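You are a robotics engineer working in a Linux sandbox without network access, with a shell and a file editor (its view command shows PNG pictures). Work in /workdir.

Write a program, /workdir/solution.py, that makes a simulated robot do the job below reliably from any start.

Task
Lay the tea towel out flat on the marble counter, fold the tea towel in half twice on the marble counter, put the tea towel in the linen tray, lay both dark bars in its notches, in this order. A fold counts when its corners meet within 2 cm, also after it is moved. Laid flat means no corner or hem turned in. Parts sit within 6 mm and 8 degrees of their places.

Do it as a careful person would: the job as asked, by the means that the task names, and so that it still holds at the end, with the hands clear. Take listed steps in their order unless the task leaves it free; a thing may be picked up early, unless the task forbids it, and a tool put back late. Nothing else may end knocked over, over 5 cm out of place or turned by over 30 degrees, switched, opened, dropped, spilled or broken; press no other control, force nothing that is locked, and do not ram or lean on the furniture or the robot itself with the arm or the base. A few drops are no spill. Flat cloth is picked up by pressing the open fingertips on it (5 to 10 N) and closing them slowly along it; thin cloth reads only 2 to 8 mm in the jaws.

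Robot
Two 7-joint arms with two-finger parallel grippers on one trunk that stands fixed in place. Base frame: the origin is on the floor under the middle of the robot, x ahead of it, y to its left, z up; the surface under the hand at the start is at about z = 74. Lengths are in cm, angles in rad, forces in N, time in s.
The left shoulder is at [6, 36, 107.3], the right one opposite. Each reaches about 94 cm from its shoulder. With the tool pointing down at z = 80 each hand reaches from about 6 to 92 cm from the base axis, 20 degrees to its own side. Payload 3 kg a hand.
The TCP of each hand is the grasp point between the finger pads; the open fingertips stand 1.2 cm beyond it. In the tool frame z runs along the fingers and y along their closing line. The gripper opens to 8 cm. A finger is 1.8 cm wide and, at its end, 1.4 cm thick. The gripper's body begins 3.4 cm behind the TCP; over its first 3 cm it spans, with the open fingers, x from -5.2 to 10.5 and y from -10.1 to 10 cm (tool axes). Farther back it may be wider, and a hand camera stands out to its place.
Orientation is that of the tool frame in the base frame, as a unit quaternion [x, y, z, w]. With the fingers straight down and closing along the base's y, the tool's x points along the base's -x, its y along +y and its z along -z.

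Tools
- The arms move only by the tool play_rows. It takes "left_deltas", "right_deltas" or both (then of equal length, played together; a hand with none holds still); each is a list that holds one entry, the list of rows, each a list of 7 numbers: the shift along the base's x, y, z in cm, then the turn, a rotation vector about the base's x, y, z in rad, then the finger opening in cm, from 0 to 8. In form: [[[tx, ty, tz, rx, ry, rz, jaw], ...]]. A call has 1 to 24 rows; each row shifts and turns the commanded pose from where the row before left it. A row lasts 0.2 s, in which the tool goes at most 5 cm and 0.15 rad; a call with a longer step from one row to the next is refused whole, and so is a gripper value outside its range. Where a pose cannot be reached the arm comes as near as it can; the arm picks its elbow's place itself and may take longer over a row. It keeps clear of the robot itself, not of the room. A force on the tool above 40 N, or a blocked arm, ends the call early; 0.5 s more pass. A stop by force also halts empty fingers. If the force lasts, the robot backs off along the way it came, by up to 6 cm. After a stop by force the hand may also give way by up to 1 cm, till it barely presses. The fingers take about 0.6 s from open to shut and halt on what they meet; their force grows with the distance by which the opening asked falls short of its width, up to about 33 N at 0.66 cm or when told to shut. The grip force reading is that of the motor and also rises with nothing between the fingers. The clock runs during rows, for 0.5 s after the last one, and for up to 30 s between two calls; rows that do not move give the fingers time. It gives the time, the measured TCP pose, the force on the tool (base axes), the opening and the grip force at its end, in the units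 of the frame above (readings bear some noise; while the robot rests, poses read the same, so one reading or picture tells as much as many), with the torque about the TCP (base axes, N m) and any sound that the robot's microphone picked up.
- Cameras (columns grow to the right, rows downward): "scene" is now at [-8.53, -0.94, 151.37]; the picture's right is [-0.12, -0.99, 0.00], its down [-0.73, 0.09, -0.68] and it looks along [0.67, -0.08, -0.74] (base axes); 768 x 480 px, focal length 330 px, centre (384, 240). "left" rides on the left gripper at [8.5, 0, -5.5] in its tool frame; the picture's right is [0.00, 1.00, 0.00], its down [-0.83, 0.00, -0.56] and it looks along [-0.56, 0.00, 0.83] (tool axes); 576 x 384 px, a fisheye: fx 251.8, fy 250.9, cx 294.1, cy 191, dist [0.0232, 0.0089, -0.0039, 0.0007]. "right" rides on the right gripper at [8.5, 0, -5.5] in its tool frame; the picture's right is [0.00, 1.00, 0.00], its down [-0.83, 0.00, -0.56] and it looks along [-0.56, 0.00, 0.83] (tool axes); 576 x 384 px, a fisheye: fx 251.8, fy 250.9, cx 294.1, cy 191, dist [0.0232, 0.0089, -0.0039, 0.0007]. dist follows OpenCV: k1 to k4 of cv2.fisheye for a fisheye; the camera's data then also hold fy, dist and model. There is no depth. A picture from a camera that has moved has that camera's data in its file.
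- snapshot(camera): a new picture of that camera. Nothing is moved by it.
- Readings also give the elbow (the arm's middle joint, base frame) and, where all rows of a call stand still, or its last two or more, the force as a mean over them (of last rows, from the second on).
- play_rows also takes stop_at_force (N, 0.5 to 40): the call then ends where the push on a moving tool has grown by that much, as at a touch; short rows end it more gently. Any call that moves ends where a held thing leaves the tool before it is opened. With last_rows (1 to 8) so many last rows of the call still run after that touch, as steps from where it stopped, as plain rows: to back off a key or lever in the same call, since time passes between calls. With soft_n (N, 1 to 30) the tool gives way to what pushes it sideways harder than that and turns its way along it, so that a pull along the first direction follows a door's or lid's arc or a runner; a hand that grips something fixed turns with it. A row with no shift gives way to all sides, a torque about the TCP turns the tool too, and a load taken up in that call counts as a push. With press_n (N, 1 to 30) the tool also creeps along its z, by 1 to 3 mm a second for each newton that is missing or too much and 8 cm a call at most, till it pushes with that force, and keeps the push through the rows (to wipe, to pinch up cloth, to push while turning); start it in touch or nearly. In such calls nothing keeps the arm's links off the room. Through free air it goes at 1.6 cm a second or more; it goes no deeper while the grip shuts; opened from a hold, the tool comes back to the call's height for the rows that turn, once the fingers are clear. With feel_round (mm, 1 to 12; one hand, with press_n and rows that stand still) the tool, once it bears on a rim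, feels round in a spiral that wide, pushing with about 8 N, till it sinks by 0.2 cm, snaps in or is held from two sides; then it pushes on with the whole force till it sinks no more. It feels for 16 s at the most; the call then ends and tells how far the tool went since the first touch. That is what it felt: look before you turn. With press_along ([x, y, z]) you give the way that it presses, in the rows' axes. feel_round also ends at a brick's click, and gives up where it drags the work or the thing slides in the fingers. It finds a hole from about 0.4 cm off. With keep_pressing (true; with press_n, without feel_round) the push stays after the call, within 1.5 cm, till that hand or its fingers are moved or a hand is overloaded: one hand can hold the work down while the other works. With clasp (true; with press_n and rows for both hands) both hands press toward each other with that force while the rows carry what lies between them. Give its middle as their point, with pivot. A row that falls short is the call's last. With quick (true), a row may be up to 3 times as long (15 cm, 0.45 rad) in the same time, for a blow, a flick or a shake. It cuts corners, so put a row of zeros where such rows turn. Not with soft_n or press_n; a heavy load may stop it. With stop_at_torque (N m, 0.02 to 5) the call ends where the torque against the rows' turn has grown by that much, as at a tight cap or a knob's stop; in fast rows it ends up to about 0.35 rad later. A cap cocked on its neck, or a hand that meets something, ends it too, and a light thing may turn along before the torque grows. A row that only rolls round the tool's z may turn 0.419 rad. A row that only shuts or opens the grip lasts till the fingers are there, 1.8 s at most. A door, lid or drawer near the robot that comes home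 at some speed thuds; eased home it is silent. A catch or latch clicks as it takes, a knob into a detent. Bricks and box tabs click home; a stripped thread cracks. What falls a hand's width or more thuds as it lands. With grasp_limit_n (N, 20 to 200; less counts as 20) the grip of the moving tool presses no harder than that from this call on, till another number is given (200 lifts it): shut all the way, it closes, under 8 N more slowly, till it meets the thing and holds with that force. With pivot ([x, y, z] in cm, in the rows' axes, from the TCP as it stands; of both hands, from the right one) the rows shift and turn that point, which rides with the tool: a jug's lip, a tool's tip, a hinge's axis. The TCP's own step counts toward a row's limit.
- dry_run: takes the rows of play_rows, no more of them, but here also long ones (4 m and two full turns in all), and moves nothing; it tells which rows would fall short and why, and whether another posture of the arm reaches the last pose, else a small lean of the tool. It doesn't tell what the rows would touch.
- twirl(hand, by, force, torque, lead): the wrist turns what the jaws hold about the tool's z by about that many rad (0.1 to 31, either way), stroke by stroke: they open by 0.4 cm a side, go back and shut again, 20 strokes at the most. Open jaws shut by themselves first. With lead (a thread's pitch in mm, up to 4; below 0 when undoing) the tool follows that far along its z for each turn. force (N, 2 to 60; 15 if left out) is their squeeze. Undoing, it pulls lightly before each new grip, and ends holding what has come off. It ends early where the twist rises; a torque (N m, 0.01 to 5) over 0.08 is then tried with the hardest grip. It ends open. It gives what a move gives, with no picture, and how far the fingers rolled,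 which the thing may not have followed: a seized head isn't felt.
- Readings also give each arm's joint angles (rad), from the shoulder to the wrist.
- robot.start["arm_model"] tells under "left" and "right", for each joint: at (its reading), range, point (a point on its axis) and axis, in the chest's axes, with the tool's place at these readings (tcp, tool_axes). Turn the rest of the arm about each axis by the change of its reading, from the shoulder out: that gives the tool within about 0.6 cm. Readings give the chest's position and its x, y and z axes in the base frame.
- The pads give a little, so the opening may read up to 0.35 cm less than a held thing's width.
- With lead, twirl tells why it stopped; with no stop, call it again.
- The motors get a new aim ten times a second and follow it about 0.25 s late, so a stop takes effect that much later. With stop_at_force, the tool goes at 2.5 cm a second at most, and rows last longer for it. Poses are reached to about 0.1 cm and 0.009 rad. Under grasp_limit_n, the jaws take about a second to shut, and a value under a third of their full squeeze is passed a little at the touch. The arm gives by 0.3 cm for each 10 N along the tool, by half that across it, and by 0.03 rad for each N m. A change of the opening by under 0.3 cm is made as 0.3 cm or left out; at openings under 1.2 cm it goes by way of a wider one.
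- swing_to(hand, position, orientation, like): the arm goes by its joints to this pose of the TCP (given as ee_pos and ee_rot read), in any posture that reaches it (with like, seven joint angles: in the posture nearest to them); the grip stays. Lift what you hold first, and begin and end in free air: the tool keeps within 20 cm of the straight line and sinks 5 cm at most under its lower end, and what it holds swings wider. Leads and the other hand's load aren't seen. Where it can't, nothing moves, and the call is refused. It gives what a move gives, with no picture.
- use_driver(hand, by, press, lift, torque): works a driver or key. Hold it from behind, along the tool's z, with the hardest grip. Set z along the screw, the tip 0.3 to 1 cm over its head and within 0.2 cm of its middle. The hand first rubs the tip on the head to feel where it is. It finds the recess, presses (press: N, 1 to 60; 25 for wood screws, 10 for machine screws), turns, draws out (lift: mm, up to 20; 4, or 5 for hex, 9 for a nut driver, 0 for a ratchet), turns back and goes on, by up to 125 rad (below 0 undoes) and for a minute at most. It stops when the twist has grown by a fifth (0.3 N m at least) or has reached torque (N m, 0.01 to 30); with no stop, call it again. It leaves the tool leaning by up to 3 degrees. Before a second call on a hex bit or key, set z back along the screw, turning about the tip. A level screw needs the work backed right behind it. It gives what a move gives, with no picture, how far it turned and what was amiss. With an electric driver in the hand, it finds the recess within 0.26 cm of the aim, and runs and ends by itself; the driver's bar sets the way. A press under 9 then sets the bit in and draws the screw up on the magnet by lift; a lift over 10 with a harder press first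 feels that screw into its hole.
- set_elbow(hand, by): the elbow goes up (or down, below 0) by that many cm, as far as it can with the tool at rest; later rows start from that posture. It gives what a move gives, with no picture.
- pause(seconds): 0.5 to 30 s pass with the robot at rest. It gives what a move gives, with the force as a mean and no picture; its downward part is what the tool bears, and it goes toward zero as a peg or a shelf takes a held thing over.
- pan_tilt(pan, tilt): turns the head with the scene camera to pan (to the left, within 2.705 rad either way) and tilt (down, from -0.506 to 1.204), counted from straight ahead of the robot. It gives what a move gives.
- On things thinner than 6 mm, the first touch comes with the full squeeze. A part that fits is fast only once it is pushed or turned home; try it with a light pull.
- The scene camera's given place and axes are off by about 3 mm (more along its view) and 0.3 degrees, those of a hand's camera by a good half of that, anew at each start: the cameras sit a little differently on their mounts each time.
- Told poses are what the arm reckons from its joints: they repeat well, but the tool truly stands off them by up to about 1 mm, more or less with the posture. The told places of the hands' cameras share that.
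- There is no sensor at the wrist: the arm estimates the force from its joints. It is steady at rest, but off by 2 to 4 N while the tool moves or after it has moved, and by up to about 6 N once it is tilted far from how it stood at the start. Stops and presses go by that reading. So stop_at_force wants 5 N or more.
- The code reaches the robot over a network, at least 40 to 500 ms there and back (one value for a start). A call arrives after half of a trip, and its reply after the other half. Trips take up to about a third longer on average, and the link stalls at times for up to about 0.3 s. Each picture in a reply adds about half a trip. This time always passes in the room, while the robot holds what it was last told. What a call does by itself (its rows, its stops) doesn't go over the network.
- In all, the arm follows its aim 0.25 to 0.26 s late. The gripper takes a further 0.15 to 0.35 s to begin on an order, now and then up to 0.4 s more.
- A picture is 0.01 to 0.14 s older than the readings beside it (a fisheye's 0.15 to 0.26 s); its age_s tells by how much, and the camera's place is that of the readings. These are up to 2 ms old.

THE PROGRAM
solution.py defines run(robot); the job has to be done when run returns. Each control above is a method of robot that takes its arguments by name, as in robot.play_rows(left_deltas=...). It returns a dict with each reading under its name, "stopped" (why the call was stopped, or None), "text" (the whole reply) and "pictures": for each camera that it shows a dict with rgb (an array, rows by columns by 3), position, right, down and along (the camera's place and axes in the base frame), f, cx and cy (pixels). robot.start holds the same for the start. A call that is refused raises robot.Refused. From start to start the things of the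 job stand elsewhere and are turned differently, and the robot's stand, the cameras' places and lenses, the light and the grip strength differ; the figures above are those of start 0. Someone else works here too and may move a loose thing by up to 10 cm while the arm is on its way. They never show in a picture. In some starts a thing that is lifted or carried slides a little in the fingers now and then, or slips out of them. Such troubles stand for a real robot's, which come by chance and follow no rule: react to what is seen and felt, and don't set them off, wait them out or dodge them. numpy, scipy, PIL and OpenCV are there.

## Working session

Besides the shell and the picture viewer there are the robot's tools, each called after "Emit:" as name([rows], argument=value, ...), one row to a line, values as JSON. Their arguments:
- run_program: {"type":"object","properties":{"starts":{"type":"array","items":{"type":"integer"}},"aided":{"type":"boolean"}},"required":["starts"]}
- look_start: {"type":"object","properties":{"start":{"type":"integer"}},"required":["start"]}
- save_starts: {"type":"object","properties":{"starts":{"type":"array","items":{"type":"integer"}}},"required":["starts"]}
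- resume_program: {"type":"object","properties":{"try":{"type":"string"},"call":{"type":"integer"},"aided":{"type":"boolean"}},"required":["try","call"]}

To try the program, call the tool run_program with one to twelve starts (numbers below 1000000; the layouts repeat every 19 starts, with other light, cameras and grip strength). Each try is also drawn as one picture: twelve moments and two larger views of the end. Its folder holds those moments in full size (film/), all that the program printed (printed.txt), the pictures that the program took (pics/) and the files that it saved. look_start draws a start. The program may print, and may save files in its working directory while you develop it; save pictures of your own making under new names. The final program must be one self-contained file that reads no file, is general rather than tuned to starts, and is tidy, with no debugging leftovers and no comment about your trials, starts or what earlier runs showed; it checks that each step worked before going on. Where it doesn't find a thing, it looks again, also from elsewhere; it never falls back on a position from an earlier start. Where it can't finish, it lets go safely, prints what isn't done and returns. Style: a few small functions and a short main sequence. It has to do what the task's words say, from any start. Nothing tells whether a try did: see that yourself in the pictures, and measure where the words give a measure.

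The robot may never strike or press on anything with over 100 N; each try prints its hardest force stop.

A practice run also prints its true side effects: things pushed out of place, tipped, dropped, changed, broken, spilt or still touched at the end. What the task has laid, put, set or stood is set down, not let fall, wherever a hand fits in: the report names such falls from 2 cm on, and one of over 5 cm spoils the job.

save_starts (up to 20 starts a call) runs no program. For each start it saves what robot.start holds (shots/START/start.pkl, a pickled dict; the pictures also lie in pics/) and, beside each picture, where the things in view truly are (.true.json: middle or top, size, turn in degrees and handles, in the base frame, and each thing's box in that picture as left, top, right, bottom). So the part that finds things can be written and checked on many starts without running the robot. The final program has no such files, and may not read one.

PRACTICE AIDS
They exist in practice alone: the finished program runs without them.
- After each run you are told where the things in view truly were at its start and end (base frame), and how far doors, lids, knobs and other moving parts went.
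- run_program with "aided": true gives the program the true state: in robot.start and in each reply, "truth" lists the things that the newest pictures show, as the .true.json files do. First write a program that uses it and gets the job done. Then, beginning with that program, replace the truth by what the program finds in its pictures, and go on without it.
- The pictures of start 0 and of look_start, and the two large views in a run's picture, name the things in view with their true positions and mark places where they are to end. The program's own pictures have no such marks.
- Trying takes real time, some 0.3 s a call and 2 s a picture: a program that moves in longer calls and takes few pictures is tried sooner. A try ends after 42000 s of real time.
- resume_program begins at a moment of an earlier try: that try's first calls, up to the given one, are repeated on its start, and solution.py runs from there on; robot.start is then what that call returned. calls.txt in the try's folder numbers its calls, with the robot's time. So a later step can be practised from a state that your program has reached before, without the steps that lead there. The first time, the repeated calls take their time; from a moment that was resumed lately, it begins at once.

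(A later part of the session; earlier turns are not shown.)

```bash
cd /workdir; cat src/p0_head.py src/p1_see.py
```

```text
"""Spread a tea towel, fold it twice, put it in the linen tray and lay two bars across it.

Lengths are in cm and angles in degrees, in the robot's base frame.
"""
from collections import namedtuple
from contextlib import suppress
from itertools import product, takewhile

import cv2
import numpy as np
from scipy import ndimage
from scipy.optimize import least_squares, minimize
from scipy.spatial.transform import Rotation

TOP = 74.0                      # height of the counter
TOUCH = 75.4                    # TCP height with the fingertips on cloth
LONG, SHORT = 45.0, 35.0        # the towel's sides
STRIPE = 1.765                  # width of its stripes
PUSH = 10                       # N with which the fingertips bear on cloth
CLEAR = 0.10                    # the worst misfit of a corner that lies open
INSET = 1.7                     # a corner is pinched this far along its hem
SPAN = 41.2                     # between the hands when they hold a long hem taut
OVERHANG = 4.0                  # of the folded towel's corner, to take it by its faces
TRAY = (28.0, 22.8)             # outer size of the tray
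RIM, END_WALL = 78.6, 77.3      # heights of its notched walls and of its end walls
NOTCH, NOTCH_FLOOR = 6.0, 77.3  # how far the notches lie from its middle, and their height
BAR = (24.4, 1.6)               # length and thickness of a bar
GRIP_HEIGHT = 1.5               # of the TCP over a held bar's underside
TRIES, ROUNDS = 8, 14           # fresh starts with the towel, and rounds of looking and acting in a step
PATIENCE = 3000                 # seconds after which the towel is given up
NEAREST = 38.0                  # the hands rise freely only this far from the trunk
HANDS = ("left", "right")
SHOULDER = {"left": np.array([6, 36, 107.3]), "right": np.array([6, -36, 107.3])}
MID_YAW = {"left": -65, "right": 35}    # the middle of each wrist's turning range
DOWN = Rotation.from_quat([0, 1, 0, 0])


class Trouble(Exception):
    """A step did not work out."""


def unit(v):
    return np.asarray(v, float) / np.linalg.norm(v)


def way(angle):
    return np.array([np.cos(np.radians(angle)), np.sin(np.radians(angle))])


def heading(v):
    return np.degrees(np.arctan2(v[1], v[0]))


def left_of(v):
    return np.array([-v[1], v[0]])
# ---------------------------------------------------------------- seeing

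def project(pic, points):
    """Pixel columns and rows of base-frame points."""
    d = points - np.asarray(pic["position"])
    x, y, z = d @ pic["right"], d @ pic["down"], d @ pic["along"]
    r = np.maximum(np.hypot(x, y), 1e-9)
    t = np.arctan2(r, z)
    if "dist" in pic:
        t = t * (1 + sum(k * t ** (2 * i + 2) for i, k in enumerate(pic["dist"])))
    else:
        t = np.tan(np.minimum(t, 1.5))
    return pic["cx"] + pic["f"] * t * x / r, pic["cy"] + pic.get("fy", pic["f"]) * t * y / r


def marble_white(rgb):
    """The log colour of the marble: the brightest large part of a picture."""
    rgb = cv2.blur(rgb.astype("f"), (5, 5))[:260].reshape(-1, 3)
    rgb = rgb[rgb.max(1) < 250]
    least = rgb.min(1)
    return np.log(np.median(rgb[least > np.percentile(least, 88)], 0) + 2)


def balanced(pic, white):
    """The picture with its log colours against the marble's."""
    return {**pic, "log": (np.log(cv2.GaussianBlur(pic["rgb"].astype("f"), (0, 0), 0.6) + 2) - white).astype("f")}


def colours(pic, points):
    """Brightness, redness and yellowness at a grid of points, and which of them are in view."""
    u, v = project(pic, points)
    r, g, b = np.moveaxis(cv2.remap(pic["log"], u.astype("f"), v.astype("f"), cv2.INTER_LINEAR), -1, 0)
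    rows, cols = pic["log"].shape[:2]
    seen = (u > 1) & (u < cols - 2) & (v > 1) & (v < rows - 2)
    if "dist" in pic:
        seen &= (np.hypot(u - pic["cx"], v - pic["cy"]) < 280) & (v < 325)
    return g, r - g, g - b, seen


class Plan:
    """A picture laid out on a level plane, with rows along x and columns along y."""

    def __init__(self, pic, low, high, z=TOP + 0.1, res=5):
        self.low, self.res = np.array(low, float), res
        self.x, self.y = np.meshgrid(*[np.arange(a, b, 1 / res) for a, b in zip(low, high)], indexing="ij")
        points = np.stack([self.x, self.y, np.full_like(self.x, z)], -1)
        self.light, self.red, self.yellow, self.seen = colours(pic, points)

    def at(self, image, points):
        return ndimage.map_coordinates(image, ((points - self.low) * self.res).T, order=1, mode="nearest")

    def points(self, mask):
        return np.stack([self.x[mask], self.y[mask]], -1)

    def grown(self, mask, width):
        n = int(width * self.res) | 1
        return cv2.dilate(mask.astype("u1"), cv2.getStructuringElement(cv2.MORPH_ELLIPSE, (n, n))) > 0

    def opened(self, mask, width):
        return self.grown(~self.grown(~mask, width), width)

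    def closed(self, mask, width):
        return ~self.opened(~mask, width)


def largest(mask):
    labels, count = ndimage.label(mask)
    return labels == 1 + np.argmax(np.bincount(labels.ravel(), minlength=2)[1:]) if count else mask


class Cloth(Plan):
    """A plan of the towel: tone runs from 0 (no cloth) to 1 (red check), mask is its outline."""

    def __init__(self, pic, counter, z=TOP + 0.1):
        super().__init__(pic, (counter.front - 10, counter.left - 110), (counter.front + 50, counter.left + 6), z)
        beside = (self.x < counter.front + 0.3) | (self.y > counter.left - 0.3)
        checks = self.opened((self.red > 0.55) & (self.yellow < 0.25) & self.seen & ~beside, 0.5)
        near = self.grown(largest(self.grown(checks, 5)), 4.5)
        tint = self.red + 0.8 * self.yellow
        marble = (self.seen & ~near & ~beside & (np.abs(tint) < 0.15) & (self.light > -1.2)).astype("f")
        spread = lambda image: cv2.GaussianBlur(image, (0, 0), 4 * self.res)
        tint = tint - spread(tint * marble) / (spread(marble) + 1e-4)
        self.tone = (np.log1p(np.clip(tint, 0, 1) / 0.1) / np.log1p(10)).astype("f")
        dull = self.light + self.red < np.where(beside, -0.5, -1.0)
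        other = ((self.yellow > np.where(beside, 0.14, 0.2)) | dull) & (self.red < 0.7)
        self.tone[~self.seen | ~near | self.opened(other, 0.3)] = 0
        body = self.opened((self.tone > 0.36) & (self.red > self.yellow) & ~beside, 0.5)
        self.mask = ndimage.binary_fill_holes(largest(self.opened(self.closed(body, 2.4), 1.0)))


def check_pattern(p, q, reds, firsts=(1.32, 1.615)):
    """The tone at p along the long hem and q along the short hem from a corner.

    reds tells for both hems whether the first stripe across them is a red one.
    """
    a, b = [0.5 + (0.5 - red) * np.tanh(2.7 * np.sin(np.pi * (np.maximum(s, 0.5) - first) / STRIPE))
            for s, red, first in zip((p, q), reds, firsts)]
    inside = (1 + np.tanh(p / 0.2)) * (1 + np.tanh(q / 0.2)) / 4
    return inside * np.minimum(0.22 + 0.3 * (a + b) + 0.4 * a * b, 1)


def corner_weight(p, q):
    """How much each spot round a corner counts: most of all the bare marble next to it."""
    edge = np.minimum(p, q)
    weight = (edge > -2) * (np.maximum(p, q) < 5.2) * np.exp(-(p * p + q * q) / 25) * np.where(edge < -0.3, 2, 1)
    return weight / weight.sum()


Corner = namedtuple("Corner", "at long short misfit")


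def fit_corner(cloth, at, long, short, reds):
    """Refine a corner's place and the directions of its hems against the check pattern."""
    p, q = np.mgrid[-1.9:5.2:0.25, -1.9:5.2:0.25].reshape(2, -1)
    model, weight = check_pattern(p, q, reds), corner_weight(p, q)
    spots = lambda s: s[:2] + np.outer(p, s[2:4]) + np.outer(q, s[4:])

    def residual(s):
        error = cloth.at(cloth.tone, spots(s)) - model
        stretch = [np.hypot(*s[2:4]) - 1, np.hypot(*s[4:]) - 1, 0.15 * s[2:4] @ s[4:]]
        return np.r_[np.sqrt(weight) * (error - np.clip(weight @ error, -0.1, 0.1)), 0.3 * np.array(stretch)]

    s = least_squares(residual, np.r_[at, long, short], x_scale=[1, 1, .2, .2, .2, .2], max_nfev=25).x
    unseen = weight @ (1 - cloth.at(cloth.seen.astype("f"), spots(s)))
    return Corner(s[:2], unit(s[2:4]), unit(s[4:]), np.linalg.norm(residual(s)) + 0.3 * unseen)


def find_corners(cloth, limit):
    """The towel's corners that lie open on the marble, the clearest first."""
    offsets = np.moveaxis(np.mgrid[-7:7.01:2 / cloth.res, -7:7.01:2 / cloth.res], 0, -1)
    small = cv2.GaussianBlur(cloth.tone, (0, 0), 1)[::2, ::2]
    blur = lambda image, kernel: cv2.filter2D(image, -1, kernel.astype("f"), borderType=cv2.BORDER_CONSTANT)
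    hems = [np.array([way(a), way(a + span)]) for a in range(0, 360, 10) for span in (78, 98)]
    fits = []
    for reds in product((0, 1), repeat=2):
        errors = []
        for hem in hems:
            p, q = np.moveaxis(offsets @ np.linalg.inv(hem), -1, 0)
            model, weight = check_pattern(p, q, reds, (1.47, 1.47)), corner_weight(p, q)
            errors.append(blur(small ** 2, weight) - 2 * blur(small, weight * model) + (weight * model ** 2).sum())
        error, best = np.min(errors, 0), np.argmin(errors, 0)
        dips = np.argwhere((error == ndimage.minimum_filter(error, 5)) & (error < 0.035))
        for dip in sorted(dips, key=lambda d: error[tuple(d)])[:4]:
            at, (u, v) = cloth.low + dip * 2 / cloth.res, hems[best[tuple(dip)]]
            fits += [fit_corner(cloth, at, u, v, reds), fit_corner(cloth, at, v, u, reds[::-1])]
    corners = []
    for fit in sorted(fits, key=lambda c: c.misfit):
        if fit.misfit < limit and all(np.linalg.norm(fit.at - c.at) > 4 for c in corners):
            corners.append(fit)
    return corners


def lies_on_top(cloth, corner):
    """Whether the checks run on unbroken along a corner's long hem, as they do where no other layer covers it."""
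    def follow(reds):
        shape, misfits = np.r_[corner.at, corner.long, corner.short, np.zeros(4)], []
        for reach in range(6, 19, 3):
            p, q = np.mgrid[0.3:reach:0.3, 0.3:5:0.3].reshape(2, -1)
            model, basis = check_pattern(p, q, reds), np.c_[p ** 0, p, q, p * p / 100, p * q / 100]

            def residual(s):
                error = cloth.at(cloth.tone, basis @ s.reshape(5, 2)) - model
                stretch = np.array([np.hypot(*s[2:4]), np.hypot(*s[4:6])]) - 1
                return np.r_[(error - error.mean()) / np.sqrt(p.size), 0.3 * stretch, 0.02 * s[6:]]

            shape = least_squares(residual, shape, x_scale=[1, 1, .1, .1, .2, .2, 1, 1, 1, 1], max_nfev=15).x
            misfits.append(np.linalg.norm(residual(shape)))
        return misfits

    return min(map(follow, product((0, 1), repeat=2)))[-1] < 0.115


def tip_of(cloth, outward):
    """The point of the towel that stands out farthest in a direction, and the area of its last 5 cm."""
    points = cloth.points(cloth.opened(cloth.mask, 2))
    depth = (points @ outward).max() - points @ outward
    band = points[np.abs(depth - 2) < 1]
    aside = np.abs((band - points[depth.argmin()]) @ left_of(outward))
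    return band[aside < aside.min() + 6].mean(0) + 2 * outward, (depth < 5).sum() / cloth.res ** 2


def outline(cloth, beyond=0.0):
    """The corners of the folded towel, from straight lines along its four sides where they lie past x = beyond."""
    body = cloth.closed(cloth.mask, 6)
    rim = cloth.points(body & cloth.grown(~body, 0.6))
    box, lines = cv2.boxPoints(cv2.minAreaRect(rim.astype("f"))), []
    for a, b in zip(box, np.roll(box, -1, 0)):
        along, across = ((rim - (a + b) / 2) @ v for v in (unit(b - a), left_of(unit(b - a))))
        side = rim[(np.abs(along) < np.linalg.norm(b - a) / 2 - 2) & (np.abs(across) < 3.5) & (rim[:, 0] > beyond)]
        if len(side) < 20:
            raise Trouble("the towel is out of shape")
        u, v, x, y = cv2.fitLine(side.astype("f"), cv2.DIST_L1, 0, 0.01, 0.001).ravel()
        lines.append([-v, u, v * x - u * y])
    meets = np.cross(lines, np.roll(lines, 1, 0)).astype(float)
    return meets[:, :2] / meets[:, 2:]


def in_order(quad, ahead):
    """A quadrangle's near left, near right, far right and far left corner, as seen looking along ahead."""
    ways = np.array([way(heading(ahead) + turn) for turn in (135, -135, -45, 45)])
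    return quad[np.argmax(ways @ np.array([unit(corner - quad.mean(0)) for corner in quad]).T, 1)]


def sides(quad):
    return np.linalg.norm(quad - np.roll(quad, -1, 0), axis=1)


def check_size(quad, length, width, slack):
    if (np.abs(sides(quad) - [length, width] * 2).reshape(2, 2) > slack).any():
        raise Trouble("the towel is out of shape")
    return quad


Sheet = namedtuple("Sheet", "at misfit flaw")


def whole_pattern(p, q, reds):
    """The tone at p along the towel's length and q along its width from its middle."""
    a, b = [0.5 + (0.5 - red) * np.tanh(2.7 * np.sin(np.pi * s / STRIPE)) for s, red in zip((p, q), reds)]
    inside = (1 + np.tanh((LONG / 2 - np.abs(p)) / 0.2)) * (1 + np.tanh((SHORT / 2 - np.abs(q)) / 0.2)) / 4
    return inside * np.minimum(0.22 + 0.3 * (a + b) + 0.4 * a * b, 1)


def fit_checks(cloth, guess, p, q, front=0.0, back=np.inf):
    """Bend a grid of the towel's check pattern on to the cloth that lies between two values of x.

    The guess holds the place of the towel's middle and the ways of p and q.
    The result gives the places of the pattern's points, and the mean and the worst misfit.
    """
    terms = lambda p, q: np.polynomial.legendre.legvander2d(np.divide(p, LONG / 2), np.divide(q, SHORT / 2), (6, 5))
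    basis, orders = terms(p, q).reshape(p.size, -1), np.add.outer(range(7), range(6)).ravel()

    def refine(shape, model, order, blur):
        tone = cv2.GaussianBlur(cloth.tone, (0, 0), blur * cloth.res)
        slopes, stiffness = np.gradient(tone, 1 / cloth.res), np.tile(np.where(orders > order, 1e6, 1 + orders ** 2 / 4), 2)
        for _ in range(12):
            spots = basis @ shape
            on_top = spots[:, 0] > front
            error = (ndimage.gaussian_filter(model, blur / 0.4).ravel() - cloth.at(tone, spots)) * on_top
            slope = np.hstack([basis * (cloth.at(s, spots) * on_top)[:, None] for s in slopes])
            shape = shape + np.linalg.solve(slope.T @ slope + np.diag(stiffness), slope.T @ error).reshape(2, -1).T
        return error.std(), shape, model, (error * (spots[:, 0] < back)).reshape(p.shape)

    start = np.linalg.lstsq(basis, np.c_[np.ones(p.size), p.ravel(), q.ravel()] @ guess, rcond=None)[0]
    fit = min((refine(start, whole_pattern(p, q, reds), 2, 0.5) for reds in product((0, 1), repeat=2)), key=lambda f: f[0])
    for order, blur in ((4, 0.5), (11, 0.2)):
        fit = refine(fit[1], fit[2], order, blur)
    misfit, shape, _, error = fit
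    return Sheet(lambda p, q: (terms(p, q) @ shape).squeeze(), misfit, np.sqrt(ndimage.gaussian_filter(error ** 2, 1.5).max()))


def fit_sheet(cloth, site):
    """The pattern of the spread towel, with p to the left and q to the back; a far hem with no room may be uneven."""
    near_left, near_right, far_right, far_left = check_size(in_order(outline(cloth), way(0)), LONG, SHORT, 7)
    back, room = unit(far_left + far_right - near_left - near_right), site.back - site.front - SHORT + 1.5
    guess = [(far_left + far_right - SHORT * back) / 2, (far_left - far_right) / LONG, back]
    return fit_checks(cloth, guess, *np.mgrid[-23.2:23.3:0.4, -18.2:18.3:0.4], site.front + 0.6, site.back + 2 * room)


def pack_outline(cloth, inward, side, beyond=0.0):
    """The corners of the twice folded towel, from its open corner on along its long side.

    inward is the rough way from the open corner to the one opposite, side the end that was folded over.
    """
    quad = in_order(outline(cloth, beyond), way(heading(inward) - 52 * side))
    return check_size(quad[[1, 0, 3, 2]] if side > 0 else quad, LONG / 2, SHORT / 2, 2.5)


def fit_pack(cloth, quad):
    """The pattern of the folded towel's top layer, with p and q toward its open corner."""
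    ways = np.array([unit(quad[0] + quad[3] - quad[1] - quad[2]), unit(quad[0] + quad[1] - quad[2] - quad[3])])
    return fit_checks(cloth, [quad.mean(0) - (LONG / 4, SHORT / 4) @ ways, *ways], *np.mgrid[2:21.7:0.4, 2:16.5:0.4])


def sheet_corners(sheet, inset=0.0):
    """The near left, near right, far right and far left corner, or the points so far inside of both hems."""
    return sheet.at(np.array([1, -1, -1, 1]) * (LONG / 2 - inset), np.array([-1, -1, 1, 1]) * (SHORT / 2 - inset))


def unevenness(sheet):
    """The worst sign of a crease, a turned-in corner or a turned-in hem: below 1 on a towel that lies flat."""
    quad = sheet_corners(sheet)
    tips = 6 * np.sqrt(2) - np.linalg.norm(quad - sheet_corners(sheet, 6), axis=1)
    return max(sheet.flaw / 0.26, tips.max() / 0.85, np.max([LONG, SHORT] * 2 - sides(quad)) / 1.0)
```

```bash
cd /workdir; cat src/p2_things.py src/p3_move.py
```

```text
Counter = namedtuple("Counter", "front left")
Pose = namedtuple("Pose", "at angle")


def commonest(values, within=0.7):
    """The value round which most of the values gather."""
    values = np.asarray(values)
    close = np.abs(values[:, None] - values) < within
    return float(np.median(values[close[close.sum(1).argmax()]]))


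def find_counter(pic):
    """The front and left edges of the marble."""
    plan = Plan(pic, (20, -80), (100, 80), TOP, res=4)
    pale = (np.abs(plan.red) < 0.13) & (np.abs(plan.yellow) < 0.1) & (plan.light > -0.85) & plan.seen
    marble = largest(plan.opened(plan.closed(pale, 0.8), 4))
    if marble.sum() < 1200 * plan.res ** 2:
        return None
    front = commonest(plan.x[marble.argmax(0), 0][marble.any(0)])
    rows = marble.any(1) & (plan.x[:, 0] < front + 30)
    return Counter(front, commonest(plan.y[0, -1 - marble[:, ::-1].argmax(1)][rows]))


def find_card(pics, counter):
    """Points along the foot of the printed card at the back, from the plane in which two views of its print agree."""
    across, up = np.meshgrid(np.arange(-40, 40, 0.7), np.arange(0, 18, 0.7))

    def card(s):
        foot = np.array([s[0], counter.left - 45]) + across[..., None] * way(90 + s[1])
        return np.dstack([foot + (up * np.sin(np.radians(s[2])))[..., None] * way(s[1]),
                          TOP + up * np.cos(np.radians(s[2]))])

    def prints(s):
        views = [colours({**pic, "log": pic["log"][:250]}, card(s)) for pic in pics]
        return [np.clip(-red - yellow - 0.2, 0, 0.4) * views[0][3] * views[1][3] for _, red, yellow, _ in views]

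    def discord(s):
        a, b = prints(s)
        return -(a * b).sum() / np.sqrt((a * a).sum() * (b * b).sum() + 1)

    guess = min(product(counter.front + np.arange(28, 56, 1.5), range(-24, 25, 6), (10, 25)), key=discord)
    best = minimize(discord, guess, method="Nelder-Mead", options={"initial_simplex": guess + np.eye(4, 3) * (1, 4, 6)})
    if best.fun > -0.6:
        return []
    printed = across[np.minimum(*prints(best.x)) > 0.1]
    return card(best.x)[0, (across[0] > printed.min() - 5) & (across[0] < printed.max() + 5), :2]


def ramp(value, zero, one):
    return np.clip((value - zero) / (one - zero), 0, 1)


def like_tray(light, red, yellow):
    return ramp(yellow, 0.03, 0.25) * ramp(red, -0.1, 0.05)


def like_bar(light, red, yellow):
    return ramp(red, 0.04, 0.16) * ramp(red, 0.6, 0.45) * ramp(red - yellow, -0.02, 0.04) * ramp(light + red, -0.15, -0.3)


def outside(points, oblong, size):
    """How far points lie outside an oblong of the given pose and size."""
    return np.maximum(*[np.abs((points - oblong.at) @ way(oblong.angle + 90 * k)) - size[k] / 2 for k in (0, 1)])


Box = namedtuple("Box", "size bottom end_top side_top likeness")
TRAY_BOX = Box(TRAY, TOP, END_WALL, RIM, like_tray)


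def bar_box(bottom):
    return Box(BAR, bottom, bottom + BAR[1], bottom + BAR[1], like_bar)


def fit_box(pic, box, rough):
    """The exact pose of an oblong thing, from its outline against the background, or None."""
    along, out = np.meshgrid(np.linspace(-0.4, 0.4, 31), np.arange(-0.55, 0.6, 0.1))
    camera = [(pic["position"][:2] - rough.at) @ way(rough.angle + turn) for turn in (0, 90)]
    strips = []
    for axis, sign in product((0, 1), (-1, 1)):
        z = box.bottom if sign * camera[axis] > box.size[axis] / 2 else (box.end_top, box.side_top)[axis]
        level = [sign * (box.size[axis] / 2 + out), along * box.size[1 - axis]]
        strips.append(np.dstack([level[axis], level[1 - axis], np.full_like(out, z)]))
    spots, inside = np.vstack(strips), np.vstack([0.5 - 0.5 * np.tanh(out / 0.15)] * 4)

    def misfit(s):
        points = spots @ Rotation.from_euler("z", s[2], degrees=True).as_matrix().T + [s[0], s[1], 0]
        return np.abs(box.likeness(*colours(pic, points)[:3]) - inside).mean()

    steps = np.arange(-1.6, 1.7, 0.4)
    guess = min((np.r_[rough.at, rough.angle] + d for d in product(steps, steps, (-2, 0, 2))), key=misfit)
    best = minimize(misfit, guess, method="Nelder-Mead", options={"initial_simplex": guess + np.eye(4, 3) * (.3, .3, 1)})
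    return Pose(best.x[:2], best.x[2]) if best.fun < 0.3 else None


def find_boxes(pic, counter, box):
    """The poses of all oblong things of one kind on the right of the counter, the clearest first."""
    plan = Plan(pic, (counter.front - 4, counter.left - 125), (counter.front + 60, counter.left - 35),
                (box.bottom + box.side_top) / 2, res=3)
    alike = (box.likeness(plan.light, plan.red, plan.yellow) * plan.seen * (plan.x > counter.front + 0.2)).astype("f")
    offsets = np.moveaxis(np.mgrid[-20:20.01:1 / plan.res, -20:20.01:1 / plan.res], 0, -1)
    angles, scores = np.arange(-45, 135, 3), []
    for out in (outside(offsets, Pose(0, angle), box.size) for angle in angles):
        core, flank = np.abs(out + 0.8) < 0.7, np.abs(out - 1) < 0.4
        scores.append(cv2.filter2D(alike, -1, (core / core.sum() - 0.6 * flank / flank.sum()).astype("f")))
    score, poses = np.max(scores, 0), []
    while score.max() > 0.5:
        i, j = np.unravel_index(score.argmax(), score.shape)
        rough = Pose(np.array([plan.x[i, j], plan.y[i, j]]), angles[np.argmax([s[i, j] for s in scores])])
        score[outside(np.dstack([plan.x, plan.y]), rough, np.add(box.size, (8, 0))) < 1] = 0
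        poses.append(fit_box(pic, box, rough))
    return [found for found in poses if found]


def notch_lines(tray):
    """The poses that bars have in the far and in the near pair of notches."""
    return [Pose(tray.at + end * NOTCH * way(tray.angle), tray.angle + 90) for end in (1, -1)]


def profile(pic, line, along, z, aside=0.0):
    """Brightness, redness and yellowness along a level line."""
    across = np.multiply.outer(aside + np.linspace(-0.35, 0.35, 5), way(line.angle + 90))
    level = line.at + np.multiply.outer(along, way(line.angle)) + across[:, None]
    return np.mean(colours(pic, np.dstack([level, np.full(level.shape[:2], z)]))[:3], 1)


def bar_lies_in(pic, line):
    light, red, _ = profile(pic, line, np.arange(-7, 7, 0.1), NOTCH_FLOOR + BAR[1])
    return np.mean((red > 0.15) & (red < 0.5) & (light + red < -0.2)) > 0.85


def bar_shift(pic, line):
    """How far the middle of a bar in its notches lies from the middle between the tray's walls."""
    along = np.arange(-17, 17, 0.05)

    def middle(inside, length):
        steps = np.gradient(ndimage.gaussian_filter1d(inside, 3))
        score = np.where(np.abs(along - along[:, None] - length) < 0.8, steps[:, None] - steps, 0)
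        return along[list(np.unravel_index(score.argmax(), score.shape))].mean()

    seen = profile(pic, line, along, NOTCH_FLOOR + BAR[1])
    light, red, _ = seen - np.median(seen[:, np.abs(along) < 7], 1, keepdims=True)
    walls = sum(profile(pic, line, along, RIM, aside)[1:].sum(0) for aside in (-2.5, 2.5))
    return middle(-np.minimum(np.hypot(light, 2 * red), 0.8), BAR[0]) - middle(np.minimum(walls, 1.2), TRAY[1])


# ---------------------------------------------------------------- moving

def pose(at, z, yaw, lean=0.0):
    """A hand's pose: it faces the heading yaw, and its fingers point to the right of straight down by lean."""
    return np.array([at[0], at[1], z, yaw, lean], float)


def raised(spot, z):
    return pose(spot, z, *spot[3:])


def wrist_turn(hand, yaw):
    """The heading as it lies within the hand's turning range."""
    return (yaw - MID_YAW[hand] + 180) % 360 - 180 + MID_YAW[hand]


Edge = namedtuple("Edge", "at along inward dip", defaults=[0.0])


def over(hand, edge, z):
    """The pose over a point of an edge, with the jaws across it and tilted down outside it by its dip."""
    return pose(edge.at, z, wrist_turn(hand, heading(edge.along)), -edge.dip * left_of(edge.along) @ edge.inward)


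def orientation(hand, spot):
    """The tool's orientation for a pose, tipped outward where the arm is too short for it and inward where cramped."""
    out, angles = spot[:3] - SHOULDER[hand], np.arange(-40, 80) * 0.015
    turn = Rotation.from_euler("xz", [-spot[4], spot[3]], degrees=True) * DOWN
    tips = Rotation.from_rotvec(np.outer(angles, unit([out[1], -out[0], 0]))) * turn
    fingers = tips.apply([0, 0, 1])
    wrist = out - 20.7 * fingers
    along = (wrist * fingers).sum(1)
    stretch = np.hypot(along, np.linalg.norm(wrist - along[:, None] * fingers, axis=1) - 8.8)
    strain = np.abs(stretch - np.clip(stretch, np.clip(spot[2] - 58, 19, 27), 70))
    return tips[int(np.argmin(strain + 0.5 * np.abs(angles)))]


class Arms:
    """Both arms and the cameras."""

    def __init__(self, robot):
        self.robot, self.state = robot, dict(robot.start)
        self.jaw = {hand: self.opening(hand) * (self.opening(hand) > 2) for hand in HANDS}
        self.white = {}

    def at(self, hand):
        return np.array(self.state[hand + "_ee_pos"], float)

    def turn(self, hand):
        return Rotation.from_quat(self.state[hand + "_ee_rot"])

    def here(self, hand, z=None):
        """The upright pose nearest to the hand's, at height z if that is given."""
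        q = (self.turn(hand) * DOWN.inv()).as_quat()
        yaw = wrist_turn(hand, np.degrees(2 * np.arctan2(q[2], q[3])))
        return pose(self.at(hand), z or self.at(hand)[2], yaw)

    def aloft(self, hand, z):
        """The upright pose over the hand, at height z or more."""
        x, y, height, yaw, _ = self.here(hand)
        return pose((max(x, NEAREST), y), max(z, height), yaw)

    def opening(self, hand):
        return min(self.state[hand + "_opening"], 8.0)

    def holds(self, hand):
        return self.jaw[hand] == 0 and self.opening(hand) > 0.08

    def play(self, rows, **options):
        """Play rows for one or both hands and tell whether they were cut short."""
        deltas = {hand + "_deltas": [np.asarray(r, float).tolist()] for hand, r in rows.items()}
        try:
            self.state.update(self.robot.play_rows(**deltas, **options))
        except self.robot.Refused as refusal:
            raise Trouble(f"a move was refused: {refusal}") from refusal
        return bool(self.state["stopped"])

    def leg(self, hand, start, turn, end, count):
        """The rows that take a hand from a pose, held at the given turn, to another."""
        extra = (turn * orientation(hand, start).inv()).as_rotvec()
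        turns = Rotation.concatenate([Rotation.from_rotvec(extra * (1 - s)) * orientation(hand, start + (end - start) * s)
                                      for s in np.linspace(0, 1, count + 1)])
        shift = np.tile((end - start)[:3] / count, (count, 1))
        return np.c_[shift, (turns[1:] * turns[:-1].inv()).as_rotvec(), np.full(count, self.jaw[hand])]

    def rows(self, paths, step):
        """The rows that take the hands through their lists of poses together."""
        rows, starts = {hand: [] for hand in paths}, {hand: (self.here(hand), self.turn(hand)) for hand in paths}
        for ends in zip(*paths.values()):
            count, excess = 1, 2
            while excess > 1 and count < 200:
                legs = {hand: self.leg(hand, *starts[hand], end, count) for hand, end in zip(paths, ends)}
                excess = max(np.linalg.norm(leg[:, :6].reshape(-1, 2, 3) / [[step], [0.145]], axis=2).max()
                             for leg in legs.values())
                count = int(np.ceil(count * excess))
            for hand, end in zip(paths, ends):
                rows[hand] += list(legs[hand])
                starts[hand] = end, orientation(hand, end)
        return rows

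    def move(self, step=4.8, **paths):
        """Move the hands through their lists of poses, by at most step in a row."""
        rows = self.rows(paths, step)
        for first in range(0, max(map(len, rows.values()), default=0), 24):
            if self.play({hand: r[first:first + 24] for hand, r in rows.items()}):
                raise Trouble(self.state["stopped"].split(";")[0])
        for hand, path in paths.items():
            if np.linalg.norm(self.at(hand) - path[-1][:3]) > 1.5:
                raise Trouble(f"the {hand} hand did not get where it was sent")

    def feel(self, force, **paths):
        """Move slowly and tell whether a push of that force ended the move."""
        return self.play(self.rows(paths, 0.5), stop_at_force=force)

    def grip(self, width, *hands):
        self.jaw.update(dict.fromkeys(hands, width))
        self.play(dict.fromkeys(hands, [[0] * 6 + [width]]))

    def press(self, force, **steps):
        """Bear down on what lies under the fingertips, then go on through rows while pressing.

        The push is lighter near the shoulder, where the arm is stiff and a sliding fingertip judders.
        """
        reach = min(np.linalg.norm((self.at(hand) - SHOULDER[hand])[:2]) for hand in steps)
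        force = min(force, max(6.0, float(reach) / 2 - 12))
        steps = {hand: [[0] * 6 + [self.jaw[hand]]] * 4 + rows for hand, rows in steps.items()}
        for first in range(0, max(map(len, steps.values())), 24):
            self.play({hand: rows[first:first + 24] for hand, rows in steps.items()}, press_n=force)

    def touch_down(self, **spots):
        """Bring the hands to just over their poses, or to whatever the fingertips meet first."""
        self.move(**{hand: [raised(spot, max(self.at(hand)[2] - 4, 80.5)), raised(spot, 80.5)] for hand, spot in spots.items()})
        self.feel(10, **{hand: [raised(spot, spot[2] + 0.8)] for hand, spot in spots.items()})

    def pinch(self, width, **edges):
        """Press the open fingertips on the cloth and close them along it, from wider apart if they catch nothing.

        One finger sweeps an edge inward against the other. Where an edge has no inward, both close alike.
        """
        for extra in (0, 0.9, 1.8):
            self.jaw.update(dict.fromkeys(edges, width + extra))
            widths, step = np.linspace(width + extra, 1.4, round((width + extra - 1.4) / 0.6) + 1, retstep=True)
            self.touch_down(**{hand: over(hand, edge._replace(at=edge.at + (widths[0] / 2 - 2) * edge.inward), TOUCH)
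                               for hand, edge in edges.items()})
            self.press(PUSH, **{hand: [[*edge.inward * -step / 2, 0, 0, 0, 0, w] for w in widths[1:]]
                                for hand, edge in edges.items()})
            self.grip(0, *edges)
            edges = {hand: edge for hand, edge in edges.items() if not self.holds(hand)}
            if not edges:
                return
        raise Trouble("the pinch caught no cloth")

    def rise(self, *hands, z=88):
        self.move(**{hand: [self.here(hand, max(81.5, self.at(hand)[2])), self.aloft(hand, z)] for hand in hands})

    def release(self, width, *hands):
        self.grip(width, *hands)
        self.rise(*hands)

    def stroke(self, force, width, **strokes):
        """Press the fingertips on something at one pose and slide it to another."""
        self.jaw.update(dict.fromkeys(strokes, width))
        self.move(**{hand: [raised(start, 88)] for hand, (start, _) in strokes.items()})
        self.touch_down(**{hand: start for hand, (start, _) in strokes.items()})
        self.press(force, **self.rows({hand: [raised(end, self.at(hand)[2])] for hand, (_, end) in strokes.items()}, 0.6))
        self.rise(*strokes)

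    def attempts(self, count):
        """Count attempts for as long as there is time for them."""
        return takewhile(lambda _: self.state["t"] < PATIENCE, range(count))

    def rest(self, seconds):
        self.state.update(self.robot.pause(seconds=seconds))

    def look(self, camera):
        pic = self.robot.snapshot(camera=camera)["pictures"][camera]
        if camera not in self.white:
            self.white[camera] = marble_white(pic["rgb"])
        return balanced(pic, self.white[camera])
```

```bash
cd /workdir; cat src/p4_towel.py
```

```text
# ---------------------------------------------------------------- finding the way about

Site = namedtuple("Site", "front left back lane")


def first_sight(arms):
    for tilt in (0.85, 0.7, 1.0, 0.85):
        counter = find_counter(arms.look("scene"))
        if counter:
            return counter
        arms.robot.pan_tilt(pan=0, tilt=tilt)
    raise Trouble("the marble counter does not show")


def look_with_both(arms, x, y, z):
    arms.move(left=[pose((x, y + 22), z, 0)], right=[pose((x, y - 22), z, 0)])
    arms.rest(0.5)
    return [arms.look(hand) for hand in HANDS]


def survey(arms):
    """The marble's edges, how far back it is free, and the y of the middle of the towel's place."""
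    rough = first_sight(arms)
    fronts = [seen.front for seen in map(find_counter, look_with_both(arms, rough.front + 11, rough.left - 50, 107))
              if seen and abs(seen.front - rough.front - 1.5) < 2.5]
    counter = Counter(max(fronts, default=rough.front + 1.5) + 0.25, rough.left)
    card = find_card(look_with_both(arms, counter.front + 23, counter.left - 46, 116), counter)
    lane = np.clip(counter.left - 34, 8, 21)
    back = min([counter.front + 45] + [x for x, y in card if y > lane - 24])
    return Site(*counter, max(back, counter.front + 30), lane)


def parked(site, hand):
    return pose((site.front + 10, site.lane + {"left": 26, "right": -44}[hand]), 104, 0)


def see_cloth(arms, site, hand, z=TOP + 0.1):
    cloth = Cloth(arms.look(hand), site, z)
    if cloth.mask.sum() < 60 * cloth.res ** 2:
        raise Trouble("the towel does not show")
    return cloth


def view(arms, site, hand, at, height, z=TOP + 0.1):
    """The towel at the level z, as one hand's camera sees it from over a place."""
    arms.jaw[hand] = 1.5
    arms.move(**{hand: [pose((max(at[0], NEAREST), at[1]), height, 0)]})
    return see_cloth(arms, site, hand, z)


def overview(arms, site):
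    """The towel as seen from over its place, or else from over the tray."""
    arms.move(right=[parked(site, "right")])
    with suppress(Trouble):
        cloth = view(arms, site, "left", (site.front + 12, site.lane + 2), 107)
        if cloth.points(cloth.mask)[:, 1].mean() > site.lane - 28:
            return cloth
    arms.move(left=[parked(site, "left")])
    return view(arms, site, "right", (site.front + 12, site.lane - 44), 107)


def abreast(y, span, *points):
    """Paths for both hands, facing each other, through points (x, z) or (x, z, lean)."""
    return {hand: [pose((x, y + side * span / 2), z, -90 * side, -side * sum(lean)) for x, z, *lean in points]
            for hand, side in zip(HANDS, (1, -1))}


def put_down(arms, site):
    """Lower what cloth the hands hold on to the counter, and take them clear."""
    laden = {hand: arms.aloft(hand, 88) for hand in HANDS
             if arms.holds(hand) and (arms.at(hand)[2] > 82 or arms.at(hand)[0] < site.front)}
    idle = [hand for hand in HANDS if hand not in laden]
    if idle:
        with suppress(Trouble):
            arms.release(4, *idle)
            arms.move(**{hand: [parked(site, hand)] for hand in idle})
    if laden:
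        shift = site.lane - np.mean([start[1] for start in laden.values()])
        with suppress(Trouble):
            arms.move(step=3, **{hand: [start] + [pose((site.front + 14, start[1] + shift), z, start[3]) for z in (start[2], 81)]
                                 for hand, start in laden.items()})
        with suppress(Trouble):
            arms.release(4, *laden)


# ---------------------------------------------------------------- spreading the towel

def long_edge(corner):
    """The point of the long hem that is pinched to hold a corner."""
    across = left_of(corner.long)
    return Edge(corner.at + INSET * corner.long, corner.long, across * np.sign(across @ corner.short))


def handed(corner, hand):
    """The corner with that hem taken as its long one which the hand would hold at the front of the flat towel."""
    if (left_of(corner.long) @ corner.short > 0) == (hand == "left"):
        return corner
    return corner._replace(long=corner.short, short=corner.long)


def can_pinch(site, hand, corner):
    spot = over(hand, long_edge(handed(corner, hand)), TOUCH)
    return (np.linalg.norm(spot[:2] - SHOULDER[hand][:2]) < 80 and abs(spot[3] - MID_YAW[hand]) < 155
            and site.front - 1.5 < spot[0] < site.back - 9)


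def draw_in(arms, site, hand, corner):
    """Slide a corner inward if it lies so near the counter's edge that a finger would miss the top."""
    edge = long_edge(corner)
    lack = site.front + 0.3 - (edge.at - 2 * edge.inward)[0]
    if lack < 0:
        return corner
    x, y = corner.at + 5 * unit(corner.long + corner.short)
    at, slide = np.array([max(x, site.front + 2), y]), (lack + 1.5) * way(0)
    arms.stroke(PUSH, 0, **{hand: (pose(at, TOUCH, 0), pose(at + slide, TOUCH, 0))})
    return corner._replace(at=corner.at + slide)


def pinch_corners(arms, site, **corners):
    """Hover over the corners and pinch them if they lie open in a close picture; tell whether they did."""
    corners = {hand: draw_in(arms, site, hand, handed(corner, hand)) for hand, corner in corners.items()}
    arms.jaw.update(dict.fromkeys(corners, 6))
    arms.move(**{hand: [over(hand, long_edge(corner), z) for z in (max(arms.at(hand)[2] - 8, 88), 87)]
                 for hand, corner in corners.items()})
    edges = {}
    for hand, corner in corners.items():
        again = [handed(c, hand) for c in find_corners(Cloth(arms.look(hand), site), CLEAR)]
        again = [c for c in again if np.linalg.norm(c.at - corner.at) < 3 and c.long @ corner.long > 0.8]
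        if not again:
            return False
        edges[hand] = long_edge(again[0])
    arms.pinch(4.8, **edges)
    return True


def pinch_tip(arms, hand, cloth, outward):
    """Pinch the part of the towel that stands out farthest in a direction."""
    along = way(MID_YAW[hand] + (heading(outward) - MID_YAW[hand]) % 180 - 90)
    edge = Edge(tip_of(cloth, outward)[0], along, -outward)
    arms.move(**{hand: [over(hand, edge, max(arms.at(hand)[2] - 8, 92))]})
    arms.pinch(5.4, **{hand: edge})


def pinch_flap(arms, site, cloth):
    """Pinch one of the narrowest tips of the towel's outline with the left hand."""
    tips = [(outward, *tip_of(cloth, outward)) for outward in map(way, range(0, 360, 15))]
    tips = [(area * np.random.uniform(1, 1.5), outward) for outward, (x, y), area in tips
            if site.front + 1 - 2 * outward[0] < x < site.back - 9 and site.lane - 24 < y < site.left - 3]
    if not tips:
        return fetch_towel(arms, site, cloth)
    pinch_tip(arms, "left", cloth, min(tips, key=lambda tip: tip[0])[1])


def fetch_towel(arms, site, cloth):
    """Pinch a towel that has strayed from its place anywhere, to bring it back."""
    points = cloth.points(~cloth.grown(~cloth.mask, 3) & (cloth.x > site.front + 1))
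    if not len(points):
        raise Trouble("the towel is out of reach")
    at = points[np.argmin(np.linalg.norm(points - points.mean(0) - np.random.normal(0, 2, 2), axis=1))]
    hand = "left" if at[1] > site.lane - 20 else "right"
    arms.move(**{other: [pose((max(at[0], NEAREST), at[1]), 100, 0) if other == hand else parked(site, other)] for other in HANDS})
    arms.pinch(6, **{hand: Edge(at, way(0), np.zeros(2))})
    arms.rise(hand, z=122)
    raise Trouble("the towel has to come back to its place")


def trail(arms, site, path):
    """Hang the towel from the left hand and draw it along the counter, so that its lowest corner trails behind.

    The path holds points (y, z), with y counted from where it ends. The towel hangs free at the second one.
    """
    x, end = site.front + 13, min(site.left - 4, site.lane + 28)
    spots = [pose((x, end + y), z, -90) for y, z in path]
    arms.move(left=[pose((x, arms.at("left")[1]), 104, arms.here("left")[3]), *spots[:2]], right=[parked(site, "right")] * 3)
    arms.rest(1)
    arms.move(step=3, left=spots[2:])


def pinch_tail(arms, site):
    """Trail the towel, lower down if it hangs short, and pinch its end with the right hand."""
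    for path in (((-39, 138), (-54, 136), (-50, 132), (-21, 122), (0, 101)),
                 ((-25, 118), (-40, 114), (-37, 107), (-18, 94), (0, 80))):
        trail(arms, site, path)
        head = arms.at("left")[1]
        cloth = view(arms, site, "right", (site.front + 11, head - 42), 102)
        if head - tip_of(cloth, way(-90))[0][1] > 22:
            return pinch_tip(arms, "right", cloth, way(-90))
    raise Trouble("the towel does not trail")


def lay_diagonal(arms, site):
    """Stretch the towel, held by opposite corners, and lay it as a triangle whose free corners point at the robot."""
    y, span = min(site.lane + 29, site.left - 5) - 25, np.clip(np.linalg.norm(arms.at("left") - arms.at("right")), 27.5, 46)
    near, far = max(site.front - 3, NEAREST - 2), min(site.front + 30, site.back - 7)
    arms.rise("right", z=82)
    arms.move(**abreast(y, span, (site.front + 10, 108), (near, 106)))
    arms.feel(8, **abreast(y, 51, (near, 106)))
    span = arms.at("left")[1] - arms.at("right")[1] - 2
    arms.move(step=2.5, **abreast(y, span, (near, 100), (near + 7, 96), (far, 84)))
    arms.release(4, "right")


def pinch_mate(arms, site):
    """Pinch the triangle's free corner that shares a long hem with the one in the left hand, if it lies on top."""
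    held = arms.at("left")[:2]
    cloth = view(arms, site, "right", (site.front + 9, held[1] - 36), 101)
    for corner in (handed(c, "right") for c in find_corners(cloth, CLEAR)):
        hem = held - corner.at
        if (SHORT + 0.5 < np.linalg.norm(hem) < LONG + 1 and hem[0] > 7 and unit(hem) @ corner.long > 0.8
                and can_pinch(site, "right", corner) and lies_on_top(cloth, corner)):
            return pinch_corners(arms, site, right=corner)
    return False


def lay_flat(arms, site):
    """Hang the towel by its long hem and lay it down toward the robot."""
    arms.rise(*HANDS, z=84)
    arms.move(**abreast(site.lane, 35, (site.front + 14, 115)))
    arms.feel(10, **abreast(site.lane, SPAN, (site.front + 14, 115)))
    span = arms.at("left")[1] - arms.at("right")[1]
    if span < 38:
        raise Trouble("the hands hold no long hem")
    x = np.clip(site.back + 2.5, site.front + 37.5, site.front + 42)
    arms.move(step=3, **abreast(site.lane, span, (x, 113, 10), (x, 110.5, 10)))
    arms.rest(1.5)
    arms.move(step=3.5, **abreast(site.lane, span, (x - 8, 105.5, 10), (x - 33.5, 79.8),
                                  (min(x - 33.5, front_line(site) + 4), 79.8)))
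    arms.release(5, *HANDS)


def front_line(site):
    """The x at which the spread towel's near hem belongs: behind the counter's edge if there is room for that."""
    return np.clip(site.back - SHORT - 0.5, site.front - 2.5, site.front + 1.5)


def slide_sheet(arms, site, points, x):
    """Press on the spread towel at two points and slide them till they lie abreast at x."""
    goals = np.c_[[x, x], site.lane + np.array([0.5, -0.5]) * np.linalg.norm(points[0] - points[1])]
    arms.stroke(PUSH, 8, **{hand: (pose(at, TOUCH, 0), pose(goal, TOUCH, 0)) for hand, at, goal in zip(HANDS, points, goals)})


def smooth(arms, site, sheet):
    """Slide the towel till its near hem hangs over the counter's edge and falls open, and draw it back."""
    slide_sheet(arms, site, sheet.at([14, -14], [-8.5] * 2), site.front + 2)
    depth = min(30, site.back - 5 - front_line(site))
    slide_sheet(arms, site, np.array([(site.front - 7 + depth, site.lane + y) for y in (14, -14)]), front_line(site) + depth)


def square_up(arms, site, sheet):
    """Slide the spread towel on to its place."""
    depth = 9 if sheet_corners(sheet)[:2, 0].mean() > front_line(site) + 2 else min(28, site.back - 6 - front_line(site))
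    slide_sheet(arms, site, sheet.at([14, -14], [depth - SHORT / 2] * 2), front_line(site) + depth + 0.5)


def spread_by_hem(arms, site, cloth, sheet):
    """Lay a nearly flat towel down anew by its two near corners, if they lie open."""
    corners = find_corners(cloth, CLEAR + 0.03)
    hem = {hand: c for hand, at in zip(HANDS, sheet_corners(sheet)) for c in corners
           if np.linalg.norm(c.at - at) < 2 and can_pinch(site, hand, c)}
    if len(hem) < 2 or not pinch_corners(arms, site, **hem):
        return False
    lay_flat(arms, site)
    return True


def spread_by_corner(arms, site, cloth):
    """From one corner, get the one opposite, then the other end of its long hem, and lay the towel down.

    Where a corner does not show, the towel is left stretched out, which brings others to light.
    """
    corners = [c for c in find_corners(cloth, CLEAR + 0.02) if can_pinch(site, "left", c) and c.at[1] > site.lane - 20]
    corners.sort(key=lambda c: c.misfit + 0.02 * (handed(c, "left") is not c) + 0.002 * (c.at[0] - c.at[1]))
    arms.move(right=[arms.aloft("right", 95), parked(site, "right")])
    by_corner = any(pinch_corners(arms, site, left=corner) for corner in corners[:3])
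    if not by_corner:
        pinch_flap(arms, site, overview(arms, site))
    pinch_tail(arms, site)
    lay_diagonal(arms, site)
    if by_corner and pinch_mate(arms, site):
        lay_flat(arms, site)
    else:
        arms.release(4, "left")


def in_place(site, sheet):
    near = sheet_corners(sheet)[:2]
    behind = near[:, 0] - front_line(site)
    return -1.8 < behind.min() and behind.max() < 7 and np.ptp(behind) < 5 and abs(near[:, 1].mean() - site.lane) < 6


def spread(arms, site):
    """Lay the towel out flat, and give how it lies."""
    remedies = 0
    for done in arms.attempts(ROUNDS):
        cloth, sheet = overview(arms, site), None
        with suppress(Trouble):
            sheet = fit_sheet(cloth, site)
        try:
            if not sheet or sheet.misfit > 0.11 or remedies > 3:
                remedies = 0
                spread_by_corner(arms, site, cloth)
            elif unevenness(sheet) > 1 + min(0.08 * done, 0.5):
                remedies += 1
                if remedies % 2 or not spread_by_hem(arms, site, cloth, sheet):
                    smooth(arms, site, sheet)
            elif not in_place(site, sheet):
                square_up(arms, site, sheet)
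            else:
                return sheet
        except Trouble as trouble:
            print("Spreading the towel again:", trouble)
            put_down(arms, site)
    raise Trouble("the towel is not laid flat")
```

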